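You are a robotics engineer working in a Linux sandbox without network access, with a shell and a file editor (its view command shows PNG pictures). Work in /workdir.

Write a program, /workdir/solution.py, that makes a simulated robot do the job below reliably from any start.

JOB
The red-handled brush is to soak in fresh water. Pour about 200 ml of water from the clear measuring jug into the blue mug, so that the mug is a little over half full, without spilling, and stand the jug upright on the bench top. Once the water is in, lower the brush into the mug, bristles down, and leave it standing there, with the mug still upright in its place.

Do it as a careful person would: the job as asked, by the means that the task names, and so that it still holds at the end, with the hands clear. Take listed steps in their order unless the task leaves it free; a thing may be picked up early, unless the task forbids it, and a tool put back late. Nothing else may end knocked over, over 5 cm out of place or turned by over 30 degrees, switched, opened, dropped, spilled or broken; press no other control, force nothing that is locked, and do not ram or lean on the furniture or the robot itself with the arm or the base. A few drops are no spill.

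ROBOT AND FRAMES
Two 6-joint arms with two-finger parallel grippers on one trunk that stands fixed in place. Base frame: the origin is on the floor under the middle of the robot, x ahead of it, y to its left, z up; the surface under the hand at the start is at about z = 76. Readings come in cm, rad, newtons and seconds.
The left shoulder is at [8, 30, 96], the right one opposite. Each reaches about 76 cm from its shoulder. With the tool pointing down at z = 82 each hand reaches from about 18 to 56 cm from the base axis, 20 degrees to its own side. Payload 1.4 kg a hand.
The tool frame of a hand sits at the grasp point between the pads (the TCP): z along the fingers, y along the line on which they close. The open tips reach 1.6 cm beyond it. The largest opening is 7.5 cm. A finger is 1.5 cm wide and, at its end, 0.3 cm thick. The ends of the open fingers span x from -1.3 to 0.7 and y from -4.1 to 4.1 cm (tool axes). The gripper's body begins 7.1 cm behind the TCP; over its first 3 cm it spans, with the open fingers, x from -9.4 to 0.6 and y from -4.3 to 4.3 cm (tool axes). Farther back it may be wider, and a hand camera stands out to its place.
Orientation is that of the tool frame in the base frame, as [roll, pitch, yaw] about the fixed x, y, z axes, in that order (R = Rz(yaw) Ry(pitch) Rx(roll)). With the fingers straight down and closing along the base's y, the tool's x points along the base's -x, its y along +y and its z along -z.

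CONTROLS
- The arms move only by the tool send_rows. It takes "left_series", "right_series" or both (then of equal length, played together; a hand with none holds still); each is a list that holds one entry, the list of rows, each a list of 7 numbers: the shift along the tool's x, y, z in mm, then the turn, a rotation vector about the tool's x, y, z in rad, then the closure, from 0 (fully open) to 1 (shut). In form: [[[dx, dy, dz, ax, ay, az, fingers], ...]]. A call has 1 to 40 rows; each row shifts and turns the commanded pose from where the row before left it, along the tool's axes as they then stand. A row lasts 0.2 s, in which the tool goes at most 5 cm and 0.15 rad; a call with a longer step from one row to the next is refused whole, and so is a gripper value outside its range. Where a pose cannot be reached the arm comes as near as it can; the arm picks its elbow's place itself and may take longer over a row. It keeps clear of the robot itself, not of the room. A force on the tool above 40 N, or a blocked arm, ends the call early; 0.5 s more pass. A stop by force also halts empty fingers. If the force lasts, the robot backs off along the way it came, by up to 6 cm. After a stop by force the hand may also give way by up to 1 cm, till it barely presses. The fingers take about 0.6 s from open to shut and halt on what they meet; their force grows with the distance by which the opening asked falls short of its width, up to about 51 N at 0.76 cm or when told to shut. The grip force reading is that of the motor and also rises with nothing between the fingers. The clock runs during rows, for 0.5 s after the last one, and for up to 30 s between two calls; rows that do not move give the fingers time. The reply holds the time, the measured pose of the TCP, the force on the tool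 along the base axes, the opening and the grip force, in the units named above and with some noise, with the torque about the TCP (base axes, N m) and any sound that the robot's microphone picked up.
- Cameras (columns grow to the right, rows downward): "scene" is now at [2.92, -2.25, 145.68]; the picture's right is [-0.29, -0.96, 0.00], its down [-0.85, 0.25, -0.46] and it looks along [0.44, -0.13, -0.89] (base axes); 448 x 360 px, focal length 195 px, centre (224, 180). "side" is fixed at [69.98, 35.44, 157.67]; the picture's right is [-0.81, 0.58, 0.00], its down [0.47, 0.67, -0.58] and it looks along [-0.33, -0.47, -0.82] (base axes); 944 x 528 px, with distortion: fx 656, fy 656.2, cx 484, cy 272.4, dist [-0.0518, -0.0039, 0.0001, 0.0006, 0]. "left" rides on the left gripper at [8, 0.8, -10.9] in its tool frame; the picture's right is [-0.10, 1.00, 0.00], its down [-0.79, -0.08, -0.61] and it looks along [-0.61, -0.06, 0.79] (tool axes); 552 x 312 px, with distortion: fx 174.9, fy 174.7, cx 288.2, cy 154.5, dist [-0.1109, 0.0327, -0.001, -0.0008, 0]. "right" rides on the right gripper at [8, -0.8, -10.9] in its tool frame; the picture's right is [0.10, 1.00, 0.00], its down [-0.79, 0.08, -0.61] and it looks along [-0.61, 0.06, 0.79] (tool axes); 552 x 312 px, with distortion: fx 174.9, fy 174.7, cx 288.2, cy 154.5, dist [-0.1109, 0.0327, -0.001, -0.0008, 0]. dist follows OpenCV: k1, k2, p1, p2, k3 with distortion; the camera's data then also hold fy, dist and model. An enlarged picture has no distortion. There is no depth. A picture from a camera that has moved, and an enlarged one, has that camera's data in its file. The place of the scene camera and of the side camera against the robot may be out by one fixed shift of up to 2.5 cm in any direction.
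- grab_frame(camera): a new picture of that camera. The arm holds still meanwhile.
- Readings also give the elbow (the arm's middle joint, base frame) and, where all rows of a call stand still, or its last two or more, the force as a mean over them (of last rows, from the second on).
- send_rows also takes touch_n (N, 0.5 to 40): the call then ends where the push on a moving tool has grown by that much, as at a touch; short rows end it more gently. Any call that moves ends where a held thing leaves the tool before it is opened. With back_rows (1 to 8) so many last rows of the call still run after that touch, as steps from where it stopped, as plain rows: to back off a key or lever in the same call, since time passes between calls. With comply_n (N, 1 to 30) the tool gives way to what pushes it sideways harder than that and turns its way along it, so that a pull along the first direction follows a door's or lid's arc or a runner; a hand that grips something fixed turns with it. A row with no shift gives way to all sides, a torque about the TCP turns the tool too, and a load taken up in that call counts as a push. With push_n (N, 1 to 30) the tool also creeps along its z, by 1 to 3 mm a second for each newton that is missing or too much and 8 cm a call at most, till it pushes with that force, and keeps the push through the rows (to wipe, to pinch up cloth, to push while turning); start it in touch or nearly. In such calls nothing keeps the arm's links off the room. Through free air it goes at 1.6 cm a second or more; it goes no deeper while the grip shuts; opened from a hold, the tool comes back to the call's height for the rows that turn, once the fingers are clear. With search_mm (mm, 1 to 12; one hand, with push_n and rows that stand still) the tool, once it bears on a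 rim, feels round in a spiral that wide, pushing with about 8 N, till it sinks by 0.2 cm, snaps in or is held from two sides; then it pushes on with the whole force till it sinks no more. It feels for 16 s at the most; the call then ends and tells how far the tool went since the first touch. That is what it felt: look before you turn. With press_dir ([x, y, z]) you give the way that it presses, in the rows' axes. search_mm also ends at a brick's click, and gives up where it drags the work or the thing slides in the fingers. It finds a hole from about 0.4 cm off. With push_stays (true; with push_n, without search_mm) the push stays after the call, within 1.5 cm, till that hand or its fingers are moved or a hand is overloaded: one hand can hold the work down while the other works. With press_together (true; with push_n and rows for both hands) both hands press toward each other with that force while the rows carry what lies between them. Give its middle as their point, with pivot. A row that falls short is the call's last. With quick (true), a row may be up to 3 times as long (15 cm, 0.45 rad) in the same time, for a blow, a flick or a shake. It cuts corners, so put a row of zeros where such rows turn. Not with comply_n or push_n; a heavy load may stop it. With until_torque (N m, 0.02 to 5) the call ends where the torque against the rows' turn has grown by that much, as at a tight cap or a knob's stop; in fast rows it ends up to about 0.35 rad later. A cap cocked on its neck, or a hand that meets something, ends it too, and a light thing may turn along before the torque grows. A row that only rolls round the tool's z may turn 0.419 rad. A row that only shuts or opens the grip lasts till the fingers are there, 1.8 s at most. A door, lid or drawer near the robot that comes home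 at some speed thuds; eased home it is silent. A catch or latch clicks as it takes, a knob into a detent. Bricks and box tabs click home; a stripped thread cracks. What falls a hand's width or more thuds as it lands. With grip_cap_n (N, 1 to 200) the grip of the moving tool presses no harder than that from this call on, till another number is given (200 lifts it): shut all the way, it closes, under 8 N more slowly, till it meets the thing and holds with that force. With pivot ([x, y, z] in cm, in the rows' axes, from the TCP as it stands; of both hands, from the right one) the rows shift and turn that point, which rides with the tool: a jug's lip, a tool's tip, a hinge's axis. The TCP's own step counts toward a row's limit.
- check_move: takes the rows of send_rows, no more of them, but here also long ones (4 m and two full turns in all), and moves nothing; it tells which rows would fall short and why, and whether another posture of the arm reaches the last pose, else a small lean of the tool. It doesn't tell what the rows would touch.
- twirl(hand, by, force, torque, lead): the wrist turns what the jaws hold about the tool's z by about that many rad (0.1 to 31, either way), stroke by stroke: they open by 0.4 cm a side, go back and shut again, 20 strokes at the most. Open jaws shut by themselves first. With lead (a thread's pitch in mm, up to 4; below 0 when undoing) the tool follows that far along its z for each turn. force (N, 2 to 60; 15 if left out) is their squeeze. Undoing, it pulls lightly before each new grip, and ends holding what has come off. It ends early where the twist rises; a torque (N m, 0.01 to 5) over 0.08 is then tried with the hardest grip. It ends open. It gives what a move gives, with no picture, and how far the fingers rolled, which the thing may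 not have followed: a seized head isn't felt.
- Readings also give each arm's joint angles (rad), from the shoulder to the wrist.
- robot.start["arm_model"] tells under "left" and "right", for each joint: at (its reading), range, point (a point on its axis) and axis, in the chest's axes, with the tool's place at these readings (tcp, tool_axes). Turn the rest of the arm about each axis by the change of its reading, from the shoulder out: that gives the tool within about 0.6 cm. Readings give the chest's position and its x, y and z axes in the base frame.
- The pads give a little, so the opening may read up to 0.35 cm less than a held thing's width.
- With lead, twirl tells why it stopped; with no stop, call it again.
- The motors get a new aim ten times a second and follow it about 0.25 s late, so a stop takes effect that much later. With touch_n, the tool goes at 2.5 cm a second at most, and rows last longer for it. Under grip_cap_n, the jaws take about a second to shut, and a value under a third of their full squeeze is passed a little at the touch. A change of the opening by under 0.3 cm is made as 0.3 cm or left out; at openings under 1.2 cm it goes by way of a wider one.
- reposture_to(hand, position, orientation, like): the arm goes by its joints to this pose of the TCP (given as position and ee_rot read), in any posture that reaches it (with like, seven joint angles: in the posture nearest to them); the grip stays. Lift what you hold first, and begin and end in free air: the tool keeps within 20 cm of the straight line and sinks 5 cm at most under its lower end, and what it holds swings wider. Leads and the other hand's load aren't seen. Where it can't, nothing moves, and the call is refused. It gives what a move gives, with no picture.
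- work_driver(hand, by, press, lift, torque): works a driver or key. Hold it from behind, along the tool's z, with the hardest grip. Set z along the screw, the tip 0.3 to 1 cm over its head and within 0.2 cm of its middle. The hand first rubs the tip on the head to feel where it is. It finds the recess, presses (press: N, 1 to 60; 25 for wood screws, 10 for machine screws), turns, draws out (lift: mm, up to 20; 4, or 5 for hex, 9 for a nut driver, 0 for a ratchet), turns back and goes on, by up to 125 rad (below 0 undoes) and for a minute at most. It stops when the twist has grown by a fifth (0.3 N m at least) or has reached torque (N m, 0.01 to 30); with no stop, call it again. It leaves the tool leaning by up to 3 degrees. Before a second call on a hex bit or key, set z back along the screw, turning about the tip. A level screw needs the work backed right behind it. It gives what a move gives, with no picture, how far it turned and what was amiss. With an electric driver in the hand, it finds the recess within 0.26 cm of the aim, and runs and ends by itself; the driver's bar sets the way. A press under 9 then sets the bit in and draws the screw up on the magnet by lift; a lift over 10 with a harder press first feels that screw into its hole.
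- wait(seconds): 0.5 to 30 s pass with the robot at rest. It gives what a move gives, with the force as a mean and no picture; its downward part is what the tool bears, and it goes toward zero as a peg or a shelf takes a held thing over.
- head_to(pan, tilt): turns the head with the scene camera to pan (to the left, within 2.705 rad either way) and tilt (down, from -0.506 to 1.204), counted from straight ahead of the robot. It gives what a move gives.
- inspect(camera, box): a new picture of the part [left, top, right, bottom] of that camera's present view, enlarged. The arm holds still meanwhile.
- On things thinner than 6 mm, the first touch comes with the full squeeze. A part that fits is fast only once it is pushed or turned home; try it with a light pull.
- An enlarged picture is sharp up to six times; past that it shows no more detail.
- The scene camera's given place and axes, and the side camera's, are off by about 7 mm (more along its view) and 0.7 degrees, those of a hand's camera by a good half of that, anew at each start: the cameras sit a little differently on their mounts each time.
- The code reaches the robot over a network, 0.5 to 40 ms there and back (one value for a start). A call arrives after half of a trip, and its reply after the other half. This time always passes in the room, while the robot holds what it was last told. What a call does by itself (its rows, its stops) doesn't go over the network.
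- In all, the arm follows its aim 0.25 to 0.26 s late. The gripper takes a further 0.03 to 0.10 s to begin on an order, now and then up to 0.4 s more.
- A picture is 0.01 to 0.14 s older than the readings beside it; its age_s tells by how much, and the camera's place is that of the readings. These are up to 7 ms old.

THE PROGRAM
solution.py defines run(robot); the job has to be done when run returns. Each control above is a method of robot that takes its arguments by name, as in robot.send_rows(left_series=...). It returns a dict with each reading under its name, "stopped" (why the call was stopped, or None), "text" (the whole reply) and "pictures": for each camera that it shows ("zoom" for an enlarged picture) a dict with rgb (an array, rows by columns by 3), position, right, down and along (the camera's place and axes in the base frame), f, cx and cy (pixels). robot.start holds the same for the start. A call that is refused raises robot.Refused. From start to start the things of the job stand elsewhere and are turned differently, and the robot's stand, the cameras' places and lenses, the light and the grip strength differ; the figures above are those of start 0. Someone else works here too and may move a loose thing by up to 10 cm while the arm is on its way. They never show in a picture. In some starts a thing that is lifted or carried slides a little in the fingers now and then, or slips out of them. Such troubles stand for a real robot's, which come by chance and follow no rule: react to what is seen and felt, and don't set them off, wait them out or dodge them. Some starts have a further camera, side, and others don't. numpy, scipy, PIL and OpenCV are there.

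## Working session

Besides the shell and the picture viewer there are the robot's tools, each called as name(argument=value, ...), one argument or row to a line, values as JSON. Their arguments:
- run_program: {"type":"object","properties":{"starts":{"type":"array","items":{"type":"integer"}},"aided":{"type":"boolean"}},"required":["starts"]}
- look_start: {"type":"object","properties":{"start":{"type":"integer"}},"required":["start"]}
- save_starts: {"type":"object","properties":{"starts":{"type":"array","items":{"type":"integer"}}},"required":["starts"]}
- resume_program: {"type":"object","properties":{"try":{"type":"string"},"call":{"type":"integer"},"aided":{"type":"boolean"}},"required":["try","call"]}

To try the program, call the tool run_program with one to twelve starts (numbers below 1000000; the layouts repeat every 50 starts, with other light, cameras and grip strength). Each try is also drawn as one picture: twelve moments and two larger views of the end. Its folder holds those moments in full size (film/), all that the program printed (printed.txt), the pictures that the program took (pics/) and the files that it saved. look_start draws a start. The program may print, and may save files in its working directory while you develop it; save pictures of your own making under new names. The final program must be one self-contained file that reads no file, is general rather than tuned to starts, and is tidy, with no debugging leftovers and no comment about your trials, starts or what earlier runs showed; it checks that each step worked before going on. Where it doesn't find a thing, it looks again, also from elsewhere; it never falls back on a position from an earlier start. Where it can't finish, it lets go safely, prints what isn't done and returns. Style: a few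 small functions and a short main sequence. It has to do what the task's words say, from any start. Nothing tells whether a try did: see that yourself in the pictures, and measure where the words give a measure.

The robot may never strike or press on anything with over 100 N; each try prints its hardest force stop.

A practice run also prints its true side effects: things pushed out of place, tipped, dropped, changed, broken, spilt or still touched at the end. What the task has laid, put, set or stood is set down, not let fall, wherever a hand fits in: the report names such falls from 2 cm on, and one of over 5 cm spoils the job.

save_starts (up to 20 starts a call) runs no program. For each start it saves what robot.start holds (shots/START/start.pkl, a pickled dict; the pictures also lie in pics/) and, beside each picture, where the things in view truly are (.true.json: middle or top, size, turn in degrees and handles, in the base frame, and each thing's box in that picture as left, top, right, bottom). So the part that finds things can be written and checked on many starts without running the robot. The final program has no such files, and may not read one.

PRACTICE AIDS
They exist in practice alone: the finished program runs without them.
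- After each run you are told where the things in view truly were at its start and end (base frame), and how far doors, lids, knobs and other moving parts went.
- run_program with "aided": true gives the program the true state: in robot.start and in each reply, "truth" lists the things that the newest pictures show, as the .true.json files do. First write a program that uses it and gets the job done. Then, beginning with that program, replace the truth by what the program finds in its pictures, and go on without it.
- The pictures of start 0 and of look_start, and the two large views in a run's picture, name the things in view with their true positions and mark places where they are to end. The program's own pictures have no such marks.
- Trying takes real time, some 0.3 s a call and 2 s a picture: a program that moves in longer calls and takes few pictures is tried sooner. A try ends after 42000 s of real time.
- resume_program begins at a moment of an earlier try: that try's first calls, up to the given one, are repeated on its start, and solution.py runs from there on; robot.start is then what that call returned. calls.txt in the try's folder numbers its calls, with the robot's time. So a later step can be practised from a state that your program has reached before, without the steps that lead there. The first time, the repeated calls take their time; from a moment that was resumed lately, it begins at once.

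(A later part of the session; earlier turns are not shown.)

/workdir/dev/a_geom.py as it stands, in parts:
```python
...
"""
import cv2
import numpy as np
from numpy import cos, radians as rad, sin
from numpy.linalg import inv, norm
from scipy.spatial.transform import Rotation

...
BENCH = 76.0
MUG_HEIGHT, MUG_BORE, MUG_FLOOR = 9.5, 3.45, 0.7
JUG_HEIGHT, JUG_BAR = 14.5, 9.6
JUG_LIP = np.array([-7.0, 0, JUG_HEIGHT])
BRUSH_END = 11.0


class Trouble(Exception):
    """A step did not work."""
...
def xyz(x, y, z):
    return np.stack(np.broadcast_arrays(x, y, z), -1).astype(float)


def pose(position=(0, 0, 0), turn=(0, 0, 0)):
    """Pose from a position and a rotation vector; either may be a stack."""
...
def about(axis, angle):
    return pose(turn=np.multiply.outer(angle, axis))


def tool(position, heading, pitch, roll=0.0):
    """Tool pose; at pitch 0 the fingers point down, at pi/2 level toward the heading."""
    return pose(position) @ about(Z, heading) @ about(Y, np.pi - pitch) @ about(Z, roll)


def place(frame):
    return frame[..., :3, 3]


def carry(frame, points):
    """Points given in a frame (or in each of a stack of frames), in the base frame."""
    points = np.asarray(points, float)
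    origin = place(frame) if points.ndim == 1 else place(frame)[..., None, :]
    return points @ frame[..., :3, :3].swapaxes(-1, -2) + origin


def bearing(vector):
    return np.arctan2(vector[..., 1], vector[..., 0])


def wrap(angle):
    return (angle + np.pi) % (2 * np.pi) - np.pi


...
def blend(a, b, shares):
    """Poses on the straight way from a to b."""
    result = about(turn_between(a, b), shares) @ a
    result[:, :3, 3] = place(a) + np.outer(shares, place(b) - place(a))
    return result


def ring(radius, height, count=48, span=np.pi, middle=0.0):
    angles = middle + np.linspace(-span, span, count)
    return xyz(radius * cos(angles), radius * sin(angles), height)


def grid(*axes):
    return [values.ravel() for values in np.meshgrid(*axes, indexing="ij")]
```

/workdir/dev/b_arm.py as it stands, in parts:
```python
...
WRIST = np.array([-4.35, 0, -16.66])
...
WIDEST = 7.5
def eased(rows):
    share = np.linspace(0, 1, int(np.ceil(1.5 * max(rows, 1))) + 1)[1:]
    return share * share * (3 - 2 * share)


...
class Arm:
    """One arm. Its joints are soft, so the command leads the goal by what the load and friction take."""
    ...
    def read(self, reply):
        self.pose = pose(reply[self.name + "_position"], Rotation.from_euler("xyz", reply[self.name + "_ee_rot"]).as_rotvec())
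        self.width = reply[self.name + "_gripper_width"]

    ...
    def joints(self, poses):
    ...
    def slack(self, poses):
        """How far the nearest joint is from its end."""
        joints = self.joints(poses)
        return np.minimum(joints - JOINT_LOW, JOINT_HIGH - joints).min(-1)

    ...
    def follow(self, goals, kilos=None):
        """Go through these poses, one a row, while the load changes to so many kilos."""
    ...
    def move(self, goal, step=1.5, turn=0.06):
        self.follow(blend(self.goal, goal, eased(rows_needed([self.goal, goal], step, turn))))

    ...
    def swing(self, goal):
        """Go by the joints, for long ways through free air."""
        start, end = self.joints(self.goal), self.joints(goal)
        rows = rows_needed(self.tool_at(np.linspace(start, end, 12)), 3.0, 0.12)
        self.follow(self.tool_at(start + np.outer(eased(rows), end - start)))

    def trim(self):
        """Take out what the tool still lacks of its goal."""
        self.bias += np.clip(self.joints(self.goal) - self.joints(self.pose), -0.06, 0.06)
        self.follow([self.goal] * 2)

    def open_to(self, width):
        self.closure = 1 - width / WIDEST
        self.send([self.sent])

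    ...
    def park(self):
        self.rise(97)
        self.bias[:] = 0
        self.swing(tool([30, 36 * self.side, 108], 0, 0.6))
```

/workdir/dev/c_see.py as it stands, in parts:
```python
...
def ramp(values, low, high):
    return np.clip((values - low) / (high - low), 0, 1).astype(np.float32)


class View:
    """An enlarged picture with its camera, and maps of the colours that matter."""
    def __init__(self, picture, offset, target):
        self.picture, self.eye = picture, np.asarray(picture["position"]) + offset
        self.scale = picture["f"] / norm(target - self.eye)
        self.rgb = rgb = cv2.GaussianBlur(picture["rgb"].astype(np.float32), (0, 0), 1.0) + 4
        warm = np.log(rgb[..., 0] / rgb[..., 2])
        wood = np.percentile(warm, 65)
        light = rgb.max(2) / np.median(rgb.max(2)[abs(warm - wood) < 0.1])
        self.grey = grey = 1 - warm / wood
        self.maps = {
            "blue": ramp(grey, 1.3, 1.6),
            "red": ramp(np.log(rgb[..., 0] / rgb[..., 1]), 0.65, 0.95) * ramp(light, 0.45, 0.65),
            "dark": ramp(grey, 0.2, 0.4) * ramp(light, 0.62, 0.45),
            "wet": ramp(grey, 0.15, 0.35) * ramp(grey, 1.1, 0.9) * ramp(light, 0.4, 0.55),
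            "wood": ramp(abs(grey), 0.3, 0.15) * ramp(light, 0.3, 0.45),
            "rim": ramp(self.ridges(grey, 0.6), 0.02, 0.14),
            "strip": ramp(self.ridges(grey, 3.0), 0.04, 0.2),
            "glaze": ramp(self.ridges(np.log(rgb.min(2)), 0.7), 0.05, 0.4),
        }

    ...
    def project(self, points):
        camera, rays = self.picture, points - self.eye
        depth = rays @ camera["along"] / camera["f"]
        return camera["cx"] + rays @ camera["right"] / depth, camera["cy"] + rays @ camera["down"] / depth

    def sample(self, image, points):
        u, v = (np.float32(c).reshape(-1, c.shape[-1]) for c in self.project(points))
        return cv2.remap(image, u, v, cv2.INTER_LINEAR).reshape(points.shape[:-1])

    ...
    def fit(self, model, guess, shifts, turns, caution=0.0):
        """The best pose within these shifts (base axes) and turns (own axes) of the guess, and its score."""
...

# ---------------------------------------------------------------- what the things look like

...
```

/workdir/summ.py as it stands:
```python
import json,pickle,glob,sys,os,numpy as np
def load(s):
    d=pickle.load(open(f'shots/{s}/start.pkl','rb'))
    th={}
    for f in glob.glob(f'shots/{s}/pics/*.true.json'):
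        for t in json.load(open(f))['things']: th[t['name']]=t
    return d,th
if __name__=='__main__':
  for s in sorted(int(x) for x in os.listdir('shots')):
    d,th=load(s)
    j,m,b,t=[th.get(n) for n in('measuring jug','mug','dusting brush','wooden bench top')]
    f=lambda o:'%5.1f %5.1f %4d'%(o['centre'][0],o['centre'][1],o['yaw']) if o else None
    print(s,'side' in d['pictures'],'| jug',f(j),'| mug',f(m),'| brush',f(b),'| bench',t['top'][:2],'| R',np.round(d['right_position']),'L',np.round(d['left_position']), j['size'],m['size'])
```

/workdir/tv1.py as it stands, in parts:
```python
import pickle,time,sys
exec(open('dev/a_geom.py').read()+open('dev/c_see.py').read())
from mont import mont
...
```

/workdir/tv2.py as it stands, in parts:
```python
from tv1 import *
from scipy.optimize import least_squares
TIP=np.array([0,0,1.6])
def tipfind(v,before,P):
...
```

```bash
cd /workdir; python3 - <<'E'
s=open('dev/a_geom.py').read()
s=s.replace('"""\nimport cv2','"""\nfrom collections import namedtuple\n\nimport cv2').replace("from scipy.spatial","from scipy.optimize import least_squares\nfrom scipy.spatial")
s=s.replace("MUG_HEIGHT, MUG_BORE, MUG_FLOOR = 9.5, 3.45, 0.7\nJUG_HEIGHT, JUG_BAR = 14.5, 9.6\nJUG_LIP = np.array([-7.0, 0, JUG_HEIGHT])\nBRUSH_END = 11.0\n",
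"""WALL = -49.0
WANTED_ML = 200
MUG_HEIGHT, MUG_BORE, MUG_FLOOR = 9.5, 3.5, 0.6
JUG_HEIGHT, JUG_SECTION = 14.5, 82.0
JUG_LIP = np.array([-7.0, 0, JUG_HEIGHT])
BRUSH_END = 11.0
""")
open('dev/a_geom.py','w').write(s)
s=open('dev/c_see.py').read()
s=s[:s.index("# ---------------------------------------------------------------- what the things")]
s=s.replace('''            "wood": ramp(abs(grey), 0.3, 0.15) * ramp(light, 0.3, 0.45),\n''','''            "green": ramp(np.log(rgb[..., 1] / rgb.max(2, where=[True, False, True], initial=0)), 0.05, 0.2),\n''')
open('dev/c_see.py','w').write(s)
E
cat > dev/d_things.py <<'E'
# ---------------------------------------------------------------- the things

def jug_rim():
    spout = np.exp(-(np.linspace(-np.pi, np.pi, 90) / 0.26) ** 2)
    return ring(5.82 + 1.15 * spout, JUG_HEIGHT, 90, middle=np.pi)


def jug_handle():
    x, z = [6.5, 7.4, 8.3, 9.1, 9.5, 9.5, 9.5, 9.4, 9.3], [13.4, 13.5, 13.3, 12.7, 11.5, 10, 8, 6, 4]
    return np.vstack([xyz(x, y, z) for y in (-0.55, 0, 0.55)])


def brush_handle(margin):
    x = np.linspace(-10, 1, 12)
    half = np.interp(x, [-10, -7.5, -5, -3, -1, 1], [1.15, 1.5, 1.25, 1.05, 1.5, 2.2]) + margin
    return np.vstack([xyz(x, half, 0), xyz(x, -half, 0), xyz(-BRUSH_END - margin, np.linspace(-0.4, 0.4, 4), 0)])


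def bristles(margin):
    x, half = np.linspace(6.5, 10.5, 6), 2.7 + margin
    return np.vstack([xyz(x, half, 0), xyz(x, -half, 0), xyz(BRUSH_END + 0.3 + margin, np.linspace(-2, 2, 6), 0)])


# rough, fine: lists of (colour, points, weight); top: height of the fine points; size: of a close look;
# posts: upright cylinders (x, y, top, radius) that enclose the thing
Thing = namedtuple("Thing", "name rough fine least_score rest top size posts")
BRUSH_LOOKS = [("red", brush_handle(-0.35), 0.6), ("red", brush_handle(0.45), -0.6),
               ("dark", bristles(-0.35), 0.4), ("dark", bristles(0.5), -0.4)]
BRUSH = Thing("brush", BRUSH_LOOKS, BRUSH_LOOKS, 0.4, BENCH + 0.85, 0.0, 30,
              np.array([[-9.5, 0, 1, 1.6], [-5, 0, 1, 1.6], [0, 0, 1, 2.3], [4.5, 0, 1, 2.8], [9, 0, 1, 3.0]]))
JUG = Thing("jug", [("wet", np.vstack([ring(2, 3, 8), ring(4, 3, 16)]), 1.0), ("wet", ring(10, 3, 24), -1.0)],
            [("rim", jug_rim(), 1.0), ("strip", jug_handle(), 0.2)], 0.35, BENCH, JUG_HEIGHT, 30,
            np.array([[0, 0, JUG_HEIGHT, 6], [-5.5, 0, JUG_HEIGHT, 1.5], [8.5, 0, JUG_HEIGHT, 1.7]]))
MUG = Thing("mug", [("blue", ring(3.5, 3, 7, 1.0, np.pi), 1.0), ("blue", ring(3.5, 7.5, 7, 1.0, np.pi), 1.0),
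                    ("blue", ring(2, MUG_HEIGHT, 8), -1.0), ("blue", ring(6, 0, 7, 1.0, np.pi), -0.5)],
            [("glaze", ring(3.68, MUG_HEIGHT), 1.0)], 0.35, BENCH, MUG_HEIGHT, 22,
            np.array([[0, 0, MUG_HEIGHT, 3.9], [5.8, 0, MUG_HEIGHT - 0.8, 2.0]]))


def posts(thing, frame):
    """The thing's enclosing cylinders where it stands."""
    return np.column_stack([carry(frame, thing.posts[:, :3]), thing.posts[:, 3]])


def clearance(points, radii, obstacles):
    """Least gap between balls and upright cylinders."""
    apart = points[..., None, :] - obstacles[:, :3]
    gaps = np.maximum(norm(apart[..., :2], axis=-1) - obstacles[:, 3], apart[..., 2]).min(-1)
    return (gaps - radii).min(-1)


# ---------------------------------------------------------------- finding them

FINGERTIP = np.array([0, 0, 1.35])
WORK_MIDDLE = np.array([54.0, -4, 80])


class Eyes:
    """The head camera."""

    def __init__(self, robot):
        self.robot, self.offset = robot, np.zeros(3)
        self.aim(0.0)

    def aim(self, pan):
        self.pan = pan
        self.robot.head_to(pan=pan, tilt=0.9)
        self.wide = self.robot.grab_frame(camera="scene")["pictures"]["scene"]

    def look(self, target, size):
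        """A picture about so many cm high, round the target."""
        height, width = self.wide["rgb"].shape[:2]
        ray = target - self.wide["position"] - self.offset
        scale = self.wide["f"] / (ray @ self.wide["along"])
        middle = [self.wide["cx"] + scale * ray @ self.wide["right"], self.wide["cy"] + scale * ray @ self.wide["down"]]
        half = scale * size / 2 * np.array([width / height, 1])
        middle = np.clip(middle, half, [width, height] - half)
        box = [round(float(edge)) for edge in np.r_[middle - half, middle + half]]
        return View(self.robot.inspect(camera="scene", box=box)["pictures"]["zoom"], self.offset, target)

    def calibrate(self, arms):
        """Find where the camera really is, from where it sees both hands' fingertips."""
        before = self.look(WORK_MIDDLE, 70)
        for arm in arms:
            arm.closure = 1.0
            arm.swing(tool([46, 14 * arm.side, 102], -arm.side * rad(65), rad(70)))
            arm.trim()
        view = self.look(WORK_MIDDLE, 70)
        tips = np.array([carry(arm.pose, FINGERTIP) for arm in arms])
        seen = np.array([fingertip_pixel(view, before, arm.pose) for arm in arms])
        for arm in arms:
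            arm.park()
        self.offset = least_squares(lambda offset: np.r_[
            (np.transpose(view.project(tips - offset)) - seen).ravel() / view.scale / 0.3, offset / 2.5], np.zeros(3)).x

    def check(self, thing, frame, shift=2.5, turn=0.25):
        """Look closely at where the thing should stand; its exact pose, or None if it is not there."""
        self.close = view = self.look(carry(frame, 0.6 * thing.top * Z), thing.size)
        frame, _ = view.fit(thing.fine, frame, [shift, shift, 0], [0, 0, turn * (thing is not MUG)])
        frame, score = view.fit(thing.fine, frame, [1.5, 1, 1.5 * (thing is not BRUSH)], [0, 0, 0.2 * (thing is not MUG)])
        ray = carry(frame, thing.top * Z) - view.eye
        frame = pose(ray * (thing.rest - place(frame)[2]) / ray[2]) @ frame
        if score < thing.least_score:
            return None
        return turned_mug(view, frame) if thing is MUG else frame

    def find(self, thing):
        """Search the bench for the thing, if need be with the head turned elsewhere."""
        for pan in (self.pan, -0.45, 0.45, 0.0):
            if pan != self.pan:
                self.aim(pan)
            middle = pose([WORK_MIDDLE[0], WORK_MIDDLE[1] + 40 * pan, thing.rest])
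            self.bench = view = self.look(place(middle), 70)
            rough, _ = view.fit(thing.rough, middle, [28, 38, 0], [0, 0, np.pi * (thing is BRUSH)])
            frame = self.check(thing, rough, 3.5, np.pi if thing is JUG else 0.25)
            if frame is not None:
                return frame
        raise Trouble(f"the {thing.name} is not to be seen standing on the bench")


def fingertip_pixel(view, before, hand):
    """The farthest point of the dark shape that a shut hand has brought into the picture."""
    hidden = (view.rgb[..., 0] < 0.72 * before.rgb[..., 0]).astype(np.uint8)
    labels = cv2.connectedComponents(cv2.morphologyEx(hidden, cv2.MORPH_OPEN, np.ones((3, 3))))[1]
    tip, grasp, root = np.transpose(view.project(carry(hand, [FINGERTIP, [0, 0, 0], [-2, 0, -5]])))
    pixels, labels = np.argwhere(labels)[:, ::-1], labels[labels > 0]
    hand_label = np.bincount(labels[norm(pixels - root, axis=1) < 5 * view.scale], minlength=1).argmax()
    pixels = pixels[(labels == hand_label) & (norm(pixels - tip, axis=1) < 7 * view.scale)]
    if len(pixels) < 50:
        raise Trouble("a hand is not to be seen")
    ahead = (tip - grasp) / norm(tip - grasp)
    reach = pixels @ ahead
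    end = pixels[reach > reach.max() - 2.5].mean(0)
    return end + ahead * (reach.max() - end @ ahead)


def turned_mug(view, frame):
    """The mug's pose with x toward its handle; a handle that adds nothing to the outline faces the camera."""
    body = np.transpose(view.project(carry(frame, np.vstack([ring(4.2, 0), ring(4.2, MUG_HEIGHT)]))))
    beside = cv2.fillConvexPoly(view.maps["blue"].copy(), cv2.convexHull(np.int32(body)), 0)
    turns = np.linspace(-np.pi, np.pi, 72, endpoint=False)
    frames = pose(place(frame)) @ about(Z, turns)
    handle = carry(frames, xyz([5, 6.3, 7.1, 7.1, 6.3], 0, [8.1, 7.6, 6.2, 4.6, 3.1]))
    shown = view.sample(cv2.GaussianBlur(beside, (0, 0), 0.3 * view.scale), handle).mean(-1)
    return frames[np.argmax(shown + 0.05 * cos(turns - bearing(view.eye - place(frame))))]


def jug_level(view, jug):
    """Height of the water in the standing jug, from the far edge of its surface."""
    levels = np.arange(2, 13, 0.05)
    away = bearing(place(jug) - view.eye)
    arcs = [np.array([ring(4.8 + 0.065 * level + out, level, 25, 1.0, away) for level in levels]) + place(jug)
            for out in (-0.25, 0.25)]
    inside, outside = (view.sample(view.grey, arc) for arc in arcs)
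    return levels[np.argmax(np.median(inside - outside, axis=1))]


E
cat > dev/e_handle.py <<'E'
# ---------------------------------------------------------------- taking hold and setting down

# hold: the tool in the thing's frame; back: the shift in that frame from which the hand comes in;
# widths: what the opening may read once the thing is held; cost: how much less the grip is liked
Grip = namedtuple("Grip", "hold back opening widths cost")
ENOUGH, PLENTY = 0.08, 0.3
LIFT, TRAVEL = 2.5, 99.0


def handle_grip(hand):
    """On the bar of the jug's handle from the side, one finger through the loop; hand -1 is the right one."""
    hold = tool([9.5, 0, 8.7], -hand * np.pi / 2, rad(75)) @ pose(0.3 * Z)
    return Grip(hold, -5.5 * hold[:3, 2], 4.0, (0.7, 1.6), 0.0)


def rim_grip(angle, way, pitch):
    """A pinch on the jug's wall from above."""
    wall = about(Z, angle) @ pose([5.72, 0, JUG_HEIGHT - 1.9]) @ about(Y, 0.07)
    hold = wall @ tool([0, way * (pitch - rad(30)) / rad(15), 0], way * np.pi / 2, pitch)
    return Grip(hold, 7 * Z, 6.0, (0.12, 1.4), 0.5 * abs(pitch - rad(25)))


def brush_grip(along, pitch):
    """Across the brush's handle from above, the hand's camera toward the bristles."""
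    return Grip(tool([along, 0, 0.95], np.pi, pitch), 7 * Z, 5.6, (1.4, 3.6), 0.3 * abs(pitch + 0.1) + 0.02 * abs(along + 6))


JUG_GRIPS = [handle_grip(1), handle_grip(-1)] + [
    rim_grip(*case) for case in zip(*grid(rad(np.r_[-135:-44:15, 45:136:15]), [-1, 1], rad([12, 25, 38, 50])))]
BRUSH_GRIPS = [brush_grip(*case) for case in zip(*grid([-7.5, -6, -3.5], rad([-30, -20, -10, 0, 15, 30, 42])))]


def ease(arm, hands, opening, obstacles):
    """How freely the arm takes these tool poses: the joints' slack, or the hand's clearance in dm if less."""
    half = opening / 2
    finger = np.array([[0, half + 0.2, 1, 0.5], [-0.5, half + 0.5, -3, 0.9], [-4, half + 0.5, -3, 0.9],
                       [0, half + 1.2, -7.5, 1.3], [-4.5, half + 1.2, -7.5, 1.3], [-8.5, half + 1.2, -7.5, 1.3]])
    balls = np.vstack([finger, finger * [1, -1, 1, 1], [[8, 0, -10.9, 1.8], [*WRIST, 5]]])
    points = carry(hands, balls[:, :3])
    room = np.minimum(clearance(points, balls[:, 3], obstacles), (points[..., 1] - balls[:, 3]).min(-1) - WALL)
    return np.minimum(arm.slack(hands), room / 10)


def way_in(frame, grip):
    """Tool poses on the way to a grip: above, near and holding."""
    near = frame @ pose(grip.back) @ grip.hold
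    return pose(np.multiply.outer(np.maximum(TRAVEL - 12 * near[..., 2, 2] ** 2 - near[..., 2, 3], 0), Z)) @ near, near, frame @ grip.hold


def grip_ease(arm, frame, grip, obstacles):
    return np.min([ease(arm, hand, grip.opening, obstacles) for hand in way_in(frame, grip)], axis=0)


def slide(frame, shift, turn, shares):
    """Poses of a lifted thing that is shifted and turned about the upright."""
    return pose(place(frame) + LIFT * Z + np.multiply.outer(shares, shift), np.multiply.outer(shares * turn, Z)) @ pose(-place(frame)) @ frame


def slide_ease(arm, thing, frames, grip, obstacles):
    """How freely the thing goes through these poses; it may start out close to something."""
    gaps = clearance(carry(frames, thing.posts[:, :3] * [1, 1, 0]), thing.posts[:, 3], obstacles)
    room = PLENTY if gaps.min() > min(2.0, gaps[0] - 0.2) else -1
    return min(room, ease(arm, frames @ grip.hold, 3.0, obstacles).min())


def take(arm, eyes, thing, frame, grip, kilos):
    """Grip the thing and lift it a little; returns where it stood."""
    above, near, _ = way_in(frame, grip)
    arm.closure = 1 - grip.opening / WIDEST
    arm.swing(above)
    arm.move(near)
    arm.trim()
    frame = eyes.check(thing, frame)
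    if frame is None:
        raise Trouble(f"the {thing.name} is no longer where it was")
    arm.leaving = frame[:3, :3] @ grip.back
    _, near, hold = way_in(frame, grip)
    arm.move(near)
    arm.move(pose(0.2 * arm.leaving) @ hold, step=1.0)
    arm.trim()
    arm.move(hold, step=0.6)
    arm.open_to(0)
    check_hold(arm, thing, grip)
    arm.load_point = carry(inv(grip.hold), 0.3 * thing.top * Z)
    arm.follow(blend(hold, pose(LIFT * Z) @ hold, eased(5)), kilos)
    arm.trim()
    check_hold(arm, thing, grip)
    return frame


def check_hold(arm, thing, grip):
    if not grip.widths[0] < arm.width < grip.widths[1]:
        raise Trouble(f"the {thing.name} is not in the fingers")


def set_down(arm, frame, grip):
    """Let the bench take the weight, then let go."""
    arm.move(pose(LIFT * Z) @ frame @ grip.hold)
    arm.trim()
    arm.move(frame @ grip.hold, step=0.5)
    arm.bias *= 0.5
    arm.follow([arm.goal] * 6, kilos=0.0)
    arm.leaving = frame[:3, :3] @ grip.back
    let_go(arm, grip.opening)


def let_go(arm, opening):
    arm.open_to(opening)
    arm.kilos = 0.0
    arm.shift(arm.leaving)
    arm.leaving = np.zeros(3)
    arm.park()


def free_spots(view, thing, frames):
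    """Whether the bench is bare under the thing at each of these poses."""
    clutter = np.max([view.maps[colour] for colour in ("blue", "green") + ("red", "dark") * (thing is JUG)], axis=0)
    clutter = cv2.morphologyEx(clutter, cv2.MORPH_OPEN, np.ones((3, 3)))
    outline = np.vstack([ring(share * radius + 1, 0, 16) + [x, y, 0] for x, y, _, radius in thing.posts for share in (0.4, 1)])
    return view.sample(clutter, carry(frames, outline)).max(-1) < 0.5


def plan_shift(arms, thing, frame, grips, obstacles, view, merit):
    """The arm, grip, shift and turn that bring the thing to the bare spot of the highest merit."""
    x, y, turns = grid(np.arange(44, 61, 4), np.arange(-30, 23, 4), rad(np.arange(-240, 241, 12)))
    shifts = xyz(x, y, thing.rest) - place(frame)
    targets = pose(place(frame) + shifts, np.outer(turns, Z)) @ pose(-place(frame)) @ frame
    worth = merit(targets) - 0.01 * norm(shifts, axis=1) - 0.03 * abs(turns)
    apart = clearance(carry(targets, thing.posts[:, :3] * [1, 1, 0]), thing.posts[:, 3], obstacles) > 3
    chosen = np.flatnonzero(free_spots(view, thing, targets) & apart)
    chosen = chosen[np.argsort(-worth[chosen])][:900]
    options = []
    for arm in arms:
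        for grip in grips:
            at_start = grip_ease(arm, frame, grip, obstacles)
            if at_start > 0.3 * ENOUGH:
                at_end = np.minimum(arm.slack(targets[chosen] @ grip.hold), PLENTY)
                value = worth[chosen] + 3 * min(at_start, PLENTY) + 2 * at_end - grip.cost
                options += [(value[i], arm, grip, chosen[i]) for i in np.flatnonzero(at_end > ENOUGH)]
    for _, arm, grip, i in sorted(options, key=lambda option: -option[0])[:3000]:
        way = slide(frame, shifts[i], turns[i], np.linspace(0, 1, 13))
        if slide_ease(arm, thing, way, grip, obstacles) > 0 and grip_ease(arm, targets[i], grip, obstacles) > ENOUGH:
            return arm, grip, shifts[i], turns[i]
    raise Trouble(f"the {thing.name} is out of reach")


def carry_level(arm, frame, grip, shift, turn):
    """Carry a lifted thing low over the bench; returns the pose in which it would stand there."""
    way = slide(frame, shift, turn, eased(max(norm(shift) / 1.3, abs(turn) / 0.09)))
    arm.follow(way @ grip.hold)
    return pose(-LIFT * Z) @ way[-1]


def shift_thing(arms, eyes, thing, frame, grips, obstacles, merit, kilos):
    """Move the thing to where it is easier to take."""
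    arm, grip, shift, turn = plan_shift(arms, thing, frame, grips, obstacles, eyes.bench, merit)
    found = take(arm, eyes, thing, frame, grip, kilos)
    set_down(arm, carry_level(arm, found, grip, shift + place(frame) - place(found), turn), grip)


E
cat > dev/f_pour.py <<'E'
# ---------------------------------------------------------------- pouring

def tilt_for(level):
    """Tilt at which water that stands so high in the upright jug reaches the lip."""
    return np.arctan2(JUG_HEIGHT - level, -JUG_LIP[0])


def pouring(mug, heading, tilts, onset):
    """Poses of the jug, tilted toward the heading; its lip comes over the mug before the water starts."""
    behind = np.interp(tilts, [0, onset - 0.15], [11, 0.7])
    lean = tilts + 0.07
    parts = [(3.9, 0)] + [(7.5, -1.2)] * int(cos(bearing(mug[:3, 0]) - heading) < -0.5)
    over_mug = np.max([top + (0.9 + (out - behind) * cos(lean)) / sin(lean) for out, top in parts], axis=0)
    over_bench = LIFT + JUG_HEIGHT * cos(tilts) - MUG_HEIGHT
    lip = xyz(-behind, 0, MUG_HEIGHT + np.maximum(np.maximum(over_mug, over_bench), 3.2))
    return pose(place(mug)) @ about(Z, heading) @ pose(lip) @ about(Z, np.pi) @ about(Y, -tilts) @ pose(-JUG_LIP)


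def plan_pour(arms, mug, level):
    """The arm that pours and the way the spout points."""
    tilts = np.linspace(0, tilt_for(level - WANTED_ML / JUG_SECTION) + 0.15, 12)
    options = []
    for arm in arms:
        for angle in rad(np.arange(60, 141, 5)):
            hands = pouring(mug, -arm.side * angle, tilts, tilt_for(level)) @ handle_grip(arm.side).hold
            free = min(ease(arm, hands, 2.0, posts(MUG, mug)).min(), PLENTY)
            if free > 0.5 * ENOUGH:
                options.append((free - 0.1 * abs(angle - rad(100)) - (arm.side > 0), arm, -arm.side * angle))
    if not options:
        raise Trouble("the mug is out of reach")
    return max(options, key=lambda option: option[0])[1:]


def way_to_mug(jug, mug, heading):
    """Shift and turn from where the jug stands to where it waits beside the mug."""
    waiting = pouring(mug, heading, 0.0, 1.0)
    return (place(waiting) - place(jug)) * [1, 1, 0], wrap(bearing(waiting[:3, 0]) - bearing(jug[:3, 0]))


def pour_merit(arm, mug, heading):
    """How well the jug stands for being taken by its handle and carried to the mug."""
    waiting = pouring(mug, heading, 0.0, 1.0)

    def merit(jugs):
        free = grip_ease(arm, jugs, handle_grip(arm.side), posts(MUG, mug))
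        return (3 * np.clip(free, -0.1, PLENTY) + 2.0 * (free > 2 * ENOUGH) - 0.02 * norm(place(jugs) - place(waiting), axis=-1)
                - 0.6 * abs(wrap(bearing(jugs[..., :3, 0]) - bearing(waiting[:3, 0]))))
    return merit


def ready_to_pour(arm, jug, mug, heading):
    grip, obstacles = handle_grip(arm.side), posts(MUG, mug)
    way = slide(jug, *way_to_mug(jug, mug, heading), np.linspace(0, 1, 13))
    return grip_ease(arm, jug, grip, obstacles) > ENOUGH and slide_ease(arm, JUG, way, grip, obstacles) > 0


E
cat > dev/g_brush.py <<'E'
# ---------------------------------------------------------------- the brush

def dipping(mug, heading, height):
    """Pose of the upright brush, its bristles' end so high over the mug's rim and its flat facing the heading."""
    return pose(place(mug) + np.multiply.outer(MUG_HEIGHT + BRUSH_END + height, Z)) @ about(Z, heading + np.pi) @ about(Y, np.pi / 2)


def plan_dip(arm, grip, mug, obstacles):
    """How freely the brush goes into the mug in this grip, and the heading for it."""
    headings = bearing(place(mug) - arm.base) + rad(np.arange(-45, 46, 5))
    heights = np.array([5, -2, MUG_FLOOR - MUG_HEIGHT])
    hands = np.array([dipping(mug, heading, heights) for heading in headings]) @ grip.hold
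    free = np.minimum(ease(arm, hands, grip.opening, obstacles).min(1), PLENTY)
    best = np.argmax(free - 0.1 * abs(wrap(headings - bearing(place(mug)) + arm.side * rad(35))))
    return free[best], headings[best]


def dip_options(arms, mug, obstacles):
    """Arms, grips and headings with which the brush can be stood in the mug."""
    options = [(arm, grip, *plan_dip(arm, grip, mug, obstacles)) for arm in arms for grip in BRUSH_GRIPS]
    options = [option for option in options if option[2] > ENOUGH and option[1].hold[0, 2] > -0.1]
    if not options:
        raise Trouble("the mug is out of reach")
    return options


def dip_merits(options, brushes, obstacles):
    """For each option, how well a brush lies for it."""
    free = np.array([np.minimum(grip_ease(arm, brushes, grip, obstacles), at_mug) for arm, grip, at_mug, _ in options])
    costs = np.array([grip.cost for _, grip, _, _ in options])
    return (3 * np.clip(free, -0.5, PLENTY).T + 2.0 * (free.T > ENOUGH) - costs).T


E
cat > tp1.py <<'E'
import sys,time
exec(''.join(open('dev/'+f).read() for f in 'a_geom.py b_arm.py c_see.py d_things.py e_handle.py f_pour.py g_brush.py'.split()))
from summ import load
np.set_printoptions(precision=2,suppress=True,linewidth=200); deg=np.degrees
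def tp(t,off,z=76):
    y=rad(t['yaw']); return pose([t['centre'][0]-off*cos(y),t['centre'][1]-off*sin(y),z],Z*y)
class Rb: pass
TAPE=None
def free_spots(view,thing,frames): return clearance(carry(frames,thing.posts[:,:3]*[1,1,0]),thing.posts[:,3],TAPE)>1.5
def desc(g):
    h=g.hold
    return 'rim%d/%d'%(deg(bearing(place(h))),deg(np.arccos(-h[2,2]))) if h[2,3]>11 else 'side%d'%np.sign(h[1,2]) if h[2,3]>5 else 'x%.0f a%.0f'%(h[0,3],-deg(np.arcsin(h[0,2])))
f=lambda P:'(%.0f,%.0f,%.0f)'%(P[0,3],P[1,3],deg(bearing(P[:3,0])))
def plan(s,J,M,B,arms):
    out='%d'%s; t0=time.time()
    try:
        arm,hd=plan_pour(arms,M,7.2); out+=' %s%.0f'%(arm.name[0],deg(hd))
        for i in range(4):
            if ready_to_pour(arm,J,M,hd): break
            a,g,sh,tn=plan_shift(arms,JUG,J,JUG_GRIPS,posts(MUG,M),None,pour_merit(arm,M,hd)); e=grip_ease(a,J,g,posts(MUG,M))
            J=pose(-LIFT*Z)@slide(J,sh,tn,np.ones(1))[0]; out+=' %s %s e%.2f %s'%(a.name[0],desc(g),e,f(J))
        else: out+=' FAIL'
        J=pose(-LIFT*Z)@pouring(M,hd,0.,1.); ob=np.vstack([posts(MUG,M),posts(JUG,J)]); op=dip_options(arms,M,ob); out+=' |'
        for i in range(4):
            m=dip_merits(op,B,ob)
            if m.max()>1.5: o=op[m.argmax()]; out+=' %s %s h%.0f m%.1f'%(o[0].name[0],desc(o[1]),deg(o[3]),m.max()); break
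            a,g,sh,tn=plan_shift(arms,BRUSH,B,BRUSH_GRIPS,ob,None,lambda b:dip_merits(op,b,ob).max(0)); e=grip_ease(a,B,g,ob)
            B=pose(-LIFT*Z)@slide(B,sh,tn,np.ones(1))[0]; out+=' [%s %s e%.2f %s]'%(a.name[0],desc(g),e,f(B))
        else: out+=' FAIL'
    except Trouble as t: out+=' TROUBLE %s'%t
    return out+' t%.1f'%(time.time()-t0)
if __name__=='__main__':
  for s in range(50):
    d,T=load(s); rb=Rb(); rb.start=d; arms=[Arm(rb,'right'),Arm(rb,'left')]
    J,M,B=tp(T['measuring jug'],1.55),tp(T['mug'],1.9),tp(T['dusting brush'],0,76.85); t=T['wooden bench top']['top']; TAPE=np.array([[t[0]-14,t[1]-70,78,3.]])
    print(plan(s,J,M,B,arms))
E
python3 tp1.py
```

```text
0 r100 r rim-63/25 e0.37 (60,-18,-85) | [l x-4 a42 e0.21 (48,18,-108)] l x-6 a0 h-32 m2.9 t1.2
1 r100 r rim50/38 e0.44 (56,-18,-89) | [l x-6 a15 e0.46 (44,18,-132)] l x-6 a0 h-23 m2.9 t1.2
2 r100 r rim-93/25 e0.40 (56,-18,-70) | [l x-4 a42 e0.31 (48,18,-108)] l x-6 a0 h-30 m2.9 t1.2
3 r100 r rim61/50 e0.64 (52,-18,-32) | [l x-6 a42 e0.54 (48,18,-104)] l x-6 a-10 h-33 m2.9 t1.2
4 r100 r rim-88/50 e0.49 (52,-6,-85) | l x-6 a-10 h-25 m2.9 t0.2
5 r100 | [l x-6 a30 e0.49 (48,22,-96)] l x-6 a-10 h-30 m2.9 t1.1
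6 r100 r rim-63/25 e0.46 (60,-18,-79) | l x-4 a0 h-33 m2.5 t0.2
7 l-100 r rim-41/25 e0.40 (48,-26,86) l side-1 e0.54 (56,14,86) l side-1 e0.39 (60,22,86) | TROUBLE the brush is out of reach t0.9
8 r100 r rim-103/50 e0.31 (60,-14,-86) | [l x-8 a30 e0.20 (48,22,-108)] l x-6 a0 h-29 m2.9 t1.2
9 r100 r rim108/25 e0.30 (44,-22,-66) | [l x-6 a15 e0.32 (48,14,-96)] l x-6 a-10 h-44 m2.9 t1.1
10 r100 r rim-78/25 e0.51 (60,-22,-85) | [r x-8 a-30 e0.06 (44,6,-21)] r x-8 a-10 h34 m2.8 t1.0
11 r100 r rim-95/38 e0.53 (60,-18,-89) | TROUBLE the brush is out of reach t0.9
12 r100 r rim-50/38 e0.36 (52,-14,-117) | [l x-6 a30 e0.60 (48,18,-96)] l x-6 a-10 h-32 m2.9 t1.2
13 r100 r rim-93/25 e0.66 (48,-26,-78) | [l x-6 a15 e0.32 (44,14,-132)] l x-6 a0 h-2 m2.9 t1.2
14 r100 r rim-56/25 e0.40 (52,-14,-99) | [l x-4 a15 e0.35 (48,22,-96)] l x-6 a-10 h-27 m2.9 t1.2
15 r100 r rim-110/38 e0.54 (60,-14,-86) | [l x-4 a15 e0.35 (44,22,-144)] l x-6 a0 h-16 m2.9 t1.2
16 r100 | l x-8 a-20 h-39 m2.3 t0.1
17 r100 | TROUBLE the brush is out of reach t0.9
18 r100 r rim-91/50 e0.41 (60,-18,-53) | l x-4 a0 h-27 m2.8 t0.2
19 r100 | [l x-6 a30 e0.43 (48,10,-108)] l x-6 a0 h-41 m2.9 t0.8
20 r100 r rim-63/25 e0.55 (60,-14,-83) | [l x-4 a15 e0.36 (48,18,-101)] l x-6 a-10 h-30 m2.9 t1.2
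21 r100 | l x-6 a-10 h-37 m2.9 t0.1
22 r100 r rim118/50 e0.28 (52,-18,-128) | [l x-4 a42 e0.22 (48,18,-108)] l x-6 a0 h-30 m2.9 t1.1
23 r100 r rim41/25 e0.39 (52,-22,-85) | [l x-6 a30 e0.27 (48,18,-108)] l x-6 a0 h-39 m2.9 t1.2
24 r100 r rim-93/25 e0.68 (52,-26,-84) | [l x-6 a15 e0.37 (44,10,-116)] l x-6 a-10 h-43 m2.9 t1.2
25 r100 r rim-84/38 e0.31 (52,-18,-70) | [l x-4 a15 e0.35 (48,22,-96)] l x-6 a-10 h-34 m2.9 t1.2
26 r100 | l x-6 a0 h-33 m2.8 t0.1
27 r100 | l x-6 a-10 h-38 m2.9 t0.1
28 r100 r rim-69/38 e0.34 (60,-18,-76) | [l x-6 a30 e0.52 (48,18,-96)] l x-6 a-10 h-35 m2.9 t1.2
29 r100 | [l x-4 a30 e0.33 (48,18,-108)] l x-6 a0 h-34 m2.9 t0.8
30 r100 r rim46/50 e0.38 (44,-14,-20) | l x-6 a-10 h-31 m2.9 t0.2
31 r100 r rim69/38 e0.47 (48,-18,-31) | l x-6 a-10 h-24 m2.9 t0.2
32 r100 | l x-4 a0 h-36 m2.7 t0.1
33 r100 r rim-106/50 e0.29 (56,-18,-39) | l x-4 a0 h-15 m2.5 t0.2
34 r100 r rim106/50 e0.29 (52,-22,-79) | [l x-6 a30 e0.60 (48,18,-96)] l x-6 a-10 h-38 m2.9 t1.1
35 r100 r rim-61/50 e0.60 (52,-18,-79) | l x-6 a-10 h-34 m2.9 t0.2
36 r100 r rim-78/25 e0.62 (56,-22,-82) | l x-6 a0 h-40 m2.9 t0.2
37 r100 r rim-69/38 e0.48 (56,-18,-82) | l x-6 a-10 h-32 m2.9 t0.2
38 r100 | [r x-6 a42 e0.50 (48,2,-103)] l x-6 a-10 h-33 m2.9 t0.7
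39 r100 r rim-103/50 e0.65 (60,-10,-88) | l x-8 a-30 h-24 m2.3 t0.2
40 r100 r rim-116/25 e0.41 (56,-14,-85) | TROUBLE the brush is out of reach t1.2
41 r100 r rim-56/25 e0.34 (52,-14,-96) | [l x-8 a30 e0.38 (44,18,-108)] l x-6 a-10 h-32 m2.9 t1.3
42 l-100 r side-1 e0.65 (60,-2,81) l side-1 e0.33 (56,18,81) | l x-8 a-20 h-17 m2.5 t0.3
43 r100 r rim91/50 e0.65 (48,-26,-80) | [r x-6 a42 e0.39 (44,2,-108)] l x-6 a0 h-19 m2.9 t0.7
44 r100 r rim-84/38 e0.52 (60,-26,-77) | [l x-6 a30 e0.60 (48,18,-108)] l x-6 a0 h-38 m2.9 t0.9
45 r100 r rim118/50 e0.71 (52,-22,-125) | [l x-4 a30 e0.30 (48,14,-108)] l x-6 a0 h-40 m2.9 t1.2
46 r100 r rim-93/25 e0.30 (52,-18,-77) | l x-6 a0 h-35 m2.9 t0.2
47 r100 | l x-6 a0 h-33 m2.9 t0.1
48 r100 | TROUBLE the brush is out of reach t1.1
49 r100 | l x-6 a-10 h-37 m2.9 t0.1
```

```bash
cd /workdir; python3 - <<'E'
from tp1 import *
for s in (7,42,18,38,26,39):
    d,T=load(s); rb=Rb(); rb.start=d; A=Arm(rb,'right'); M=tp(T['mug'],1.9)
    print(s,place(M),'d %.1f'%norm((place(M)-A.base)[:2]))
    for gam,z in((15,8.7),(10,9.2),(5,9.7),(0,10.2)):
        hold=tool([9.5,0,z],np.pi/2,rad(90-gam))@pose(.3*Z); o=[]
        for hd in (70,80,90,100,110,120):
            H=pouring(M,rad(hd),rad(np.array([40.,50,60])),rad(47))@hold
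            W=carry(H,WRIST)-A.base; q=A.joints(H); pitch=q[:,1:4].sum(1)
            ext=np.hypot(norm(W[:,:2],axis=1)-2-7.38*sin(pitch),W[:,2]-7.38*cos(pitch))
            o.append(51.63-ext.max())
        print('  ',gam,np.round(o,1))
E
```

```text
7 [71.78  8.5  76.  ] d 76.2
   15 [-2.7 -1.  -0.2 -0.1 -0.6 -2.3]
   10 [-1.2  0.2  0.9  1.   0.3 -1.5]
   5 [ 0.1  1.4  2.   1.9  1.1 -0.9]
   0 [ 1.2  2.4  2.9  2.7  1.7 -0.4]
42 [70.68 10.23 76.  ] d 76.2
   15 [-3.  -1.2 -0.3 -0.  -0.4 -2.3]
   10 [-1.4  0.1  0.9  1.1  0.5 -1.5]
   5 [-0.1  1.3  2.   2.   1.3 -0.8]
   0 [ 1.   2.3  2.9  2.8  1.9 -0.2]
18 [69.06 10.41 76.  ] d 74.9
   15 [-2.  -0.1  0.9  1.2  0.9 -0.5]
   10 [-0.3  1.3  2.1  2.3  1.8  0.4]
   5 [1.  2.5 3.2 3.3 2.6 1. ]
   0 [2.1 3.5 4.2 4.1 3.3 1.5]
38 [69.58  3.06 76.  ] d 71.7
   15 [2.3 3.7 4.4 4.3 3.2 0.9]
   10 [3.8 5.  5.5 5.3 4.2 1.7]
   5 [5.  6.1 6.5 6.2 5.  2.4]
   0 [6.1 7.1 7.4 7.  5.6 2.8]
26 [67.82  4.3  76.  ] d 70.7
   15 [2.9 4.5 5.2 5.3 4.7 2.7]
   10 [4.4 5.8 6.4 6.3 5.6 3.5]
   5 [5.7 6.9 7.5 7.2 6.3 4.1]
   0 [6.8 8.  8.4 8.  6.9 4.5]
39 [63.9  10.27 76.  ] d 70.5
   15 [1.5 3.9 5.1 5.5 5.3 4.3]
   10 [3.4 5.3 6.3 6.6 6.3 5.1]
   5 [4.9 6.5 7.4 7.6 7.1 5.8]
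   0 [6.  7.6 8.4 8.5 7.8 6.3]
```

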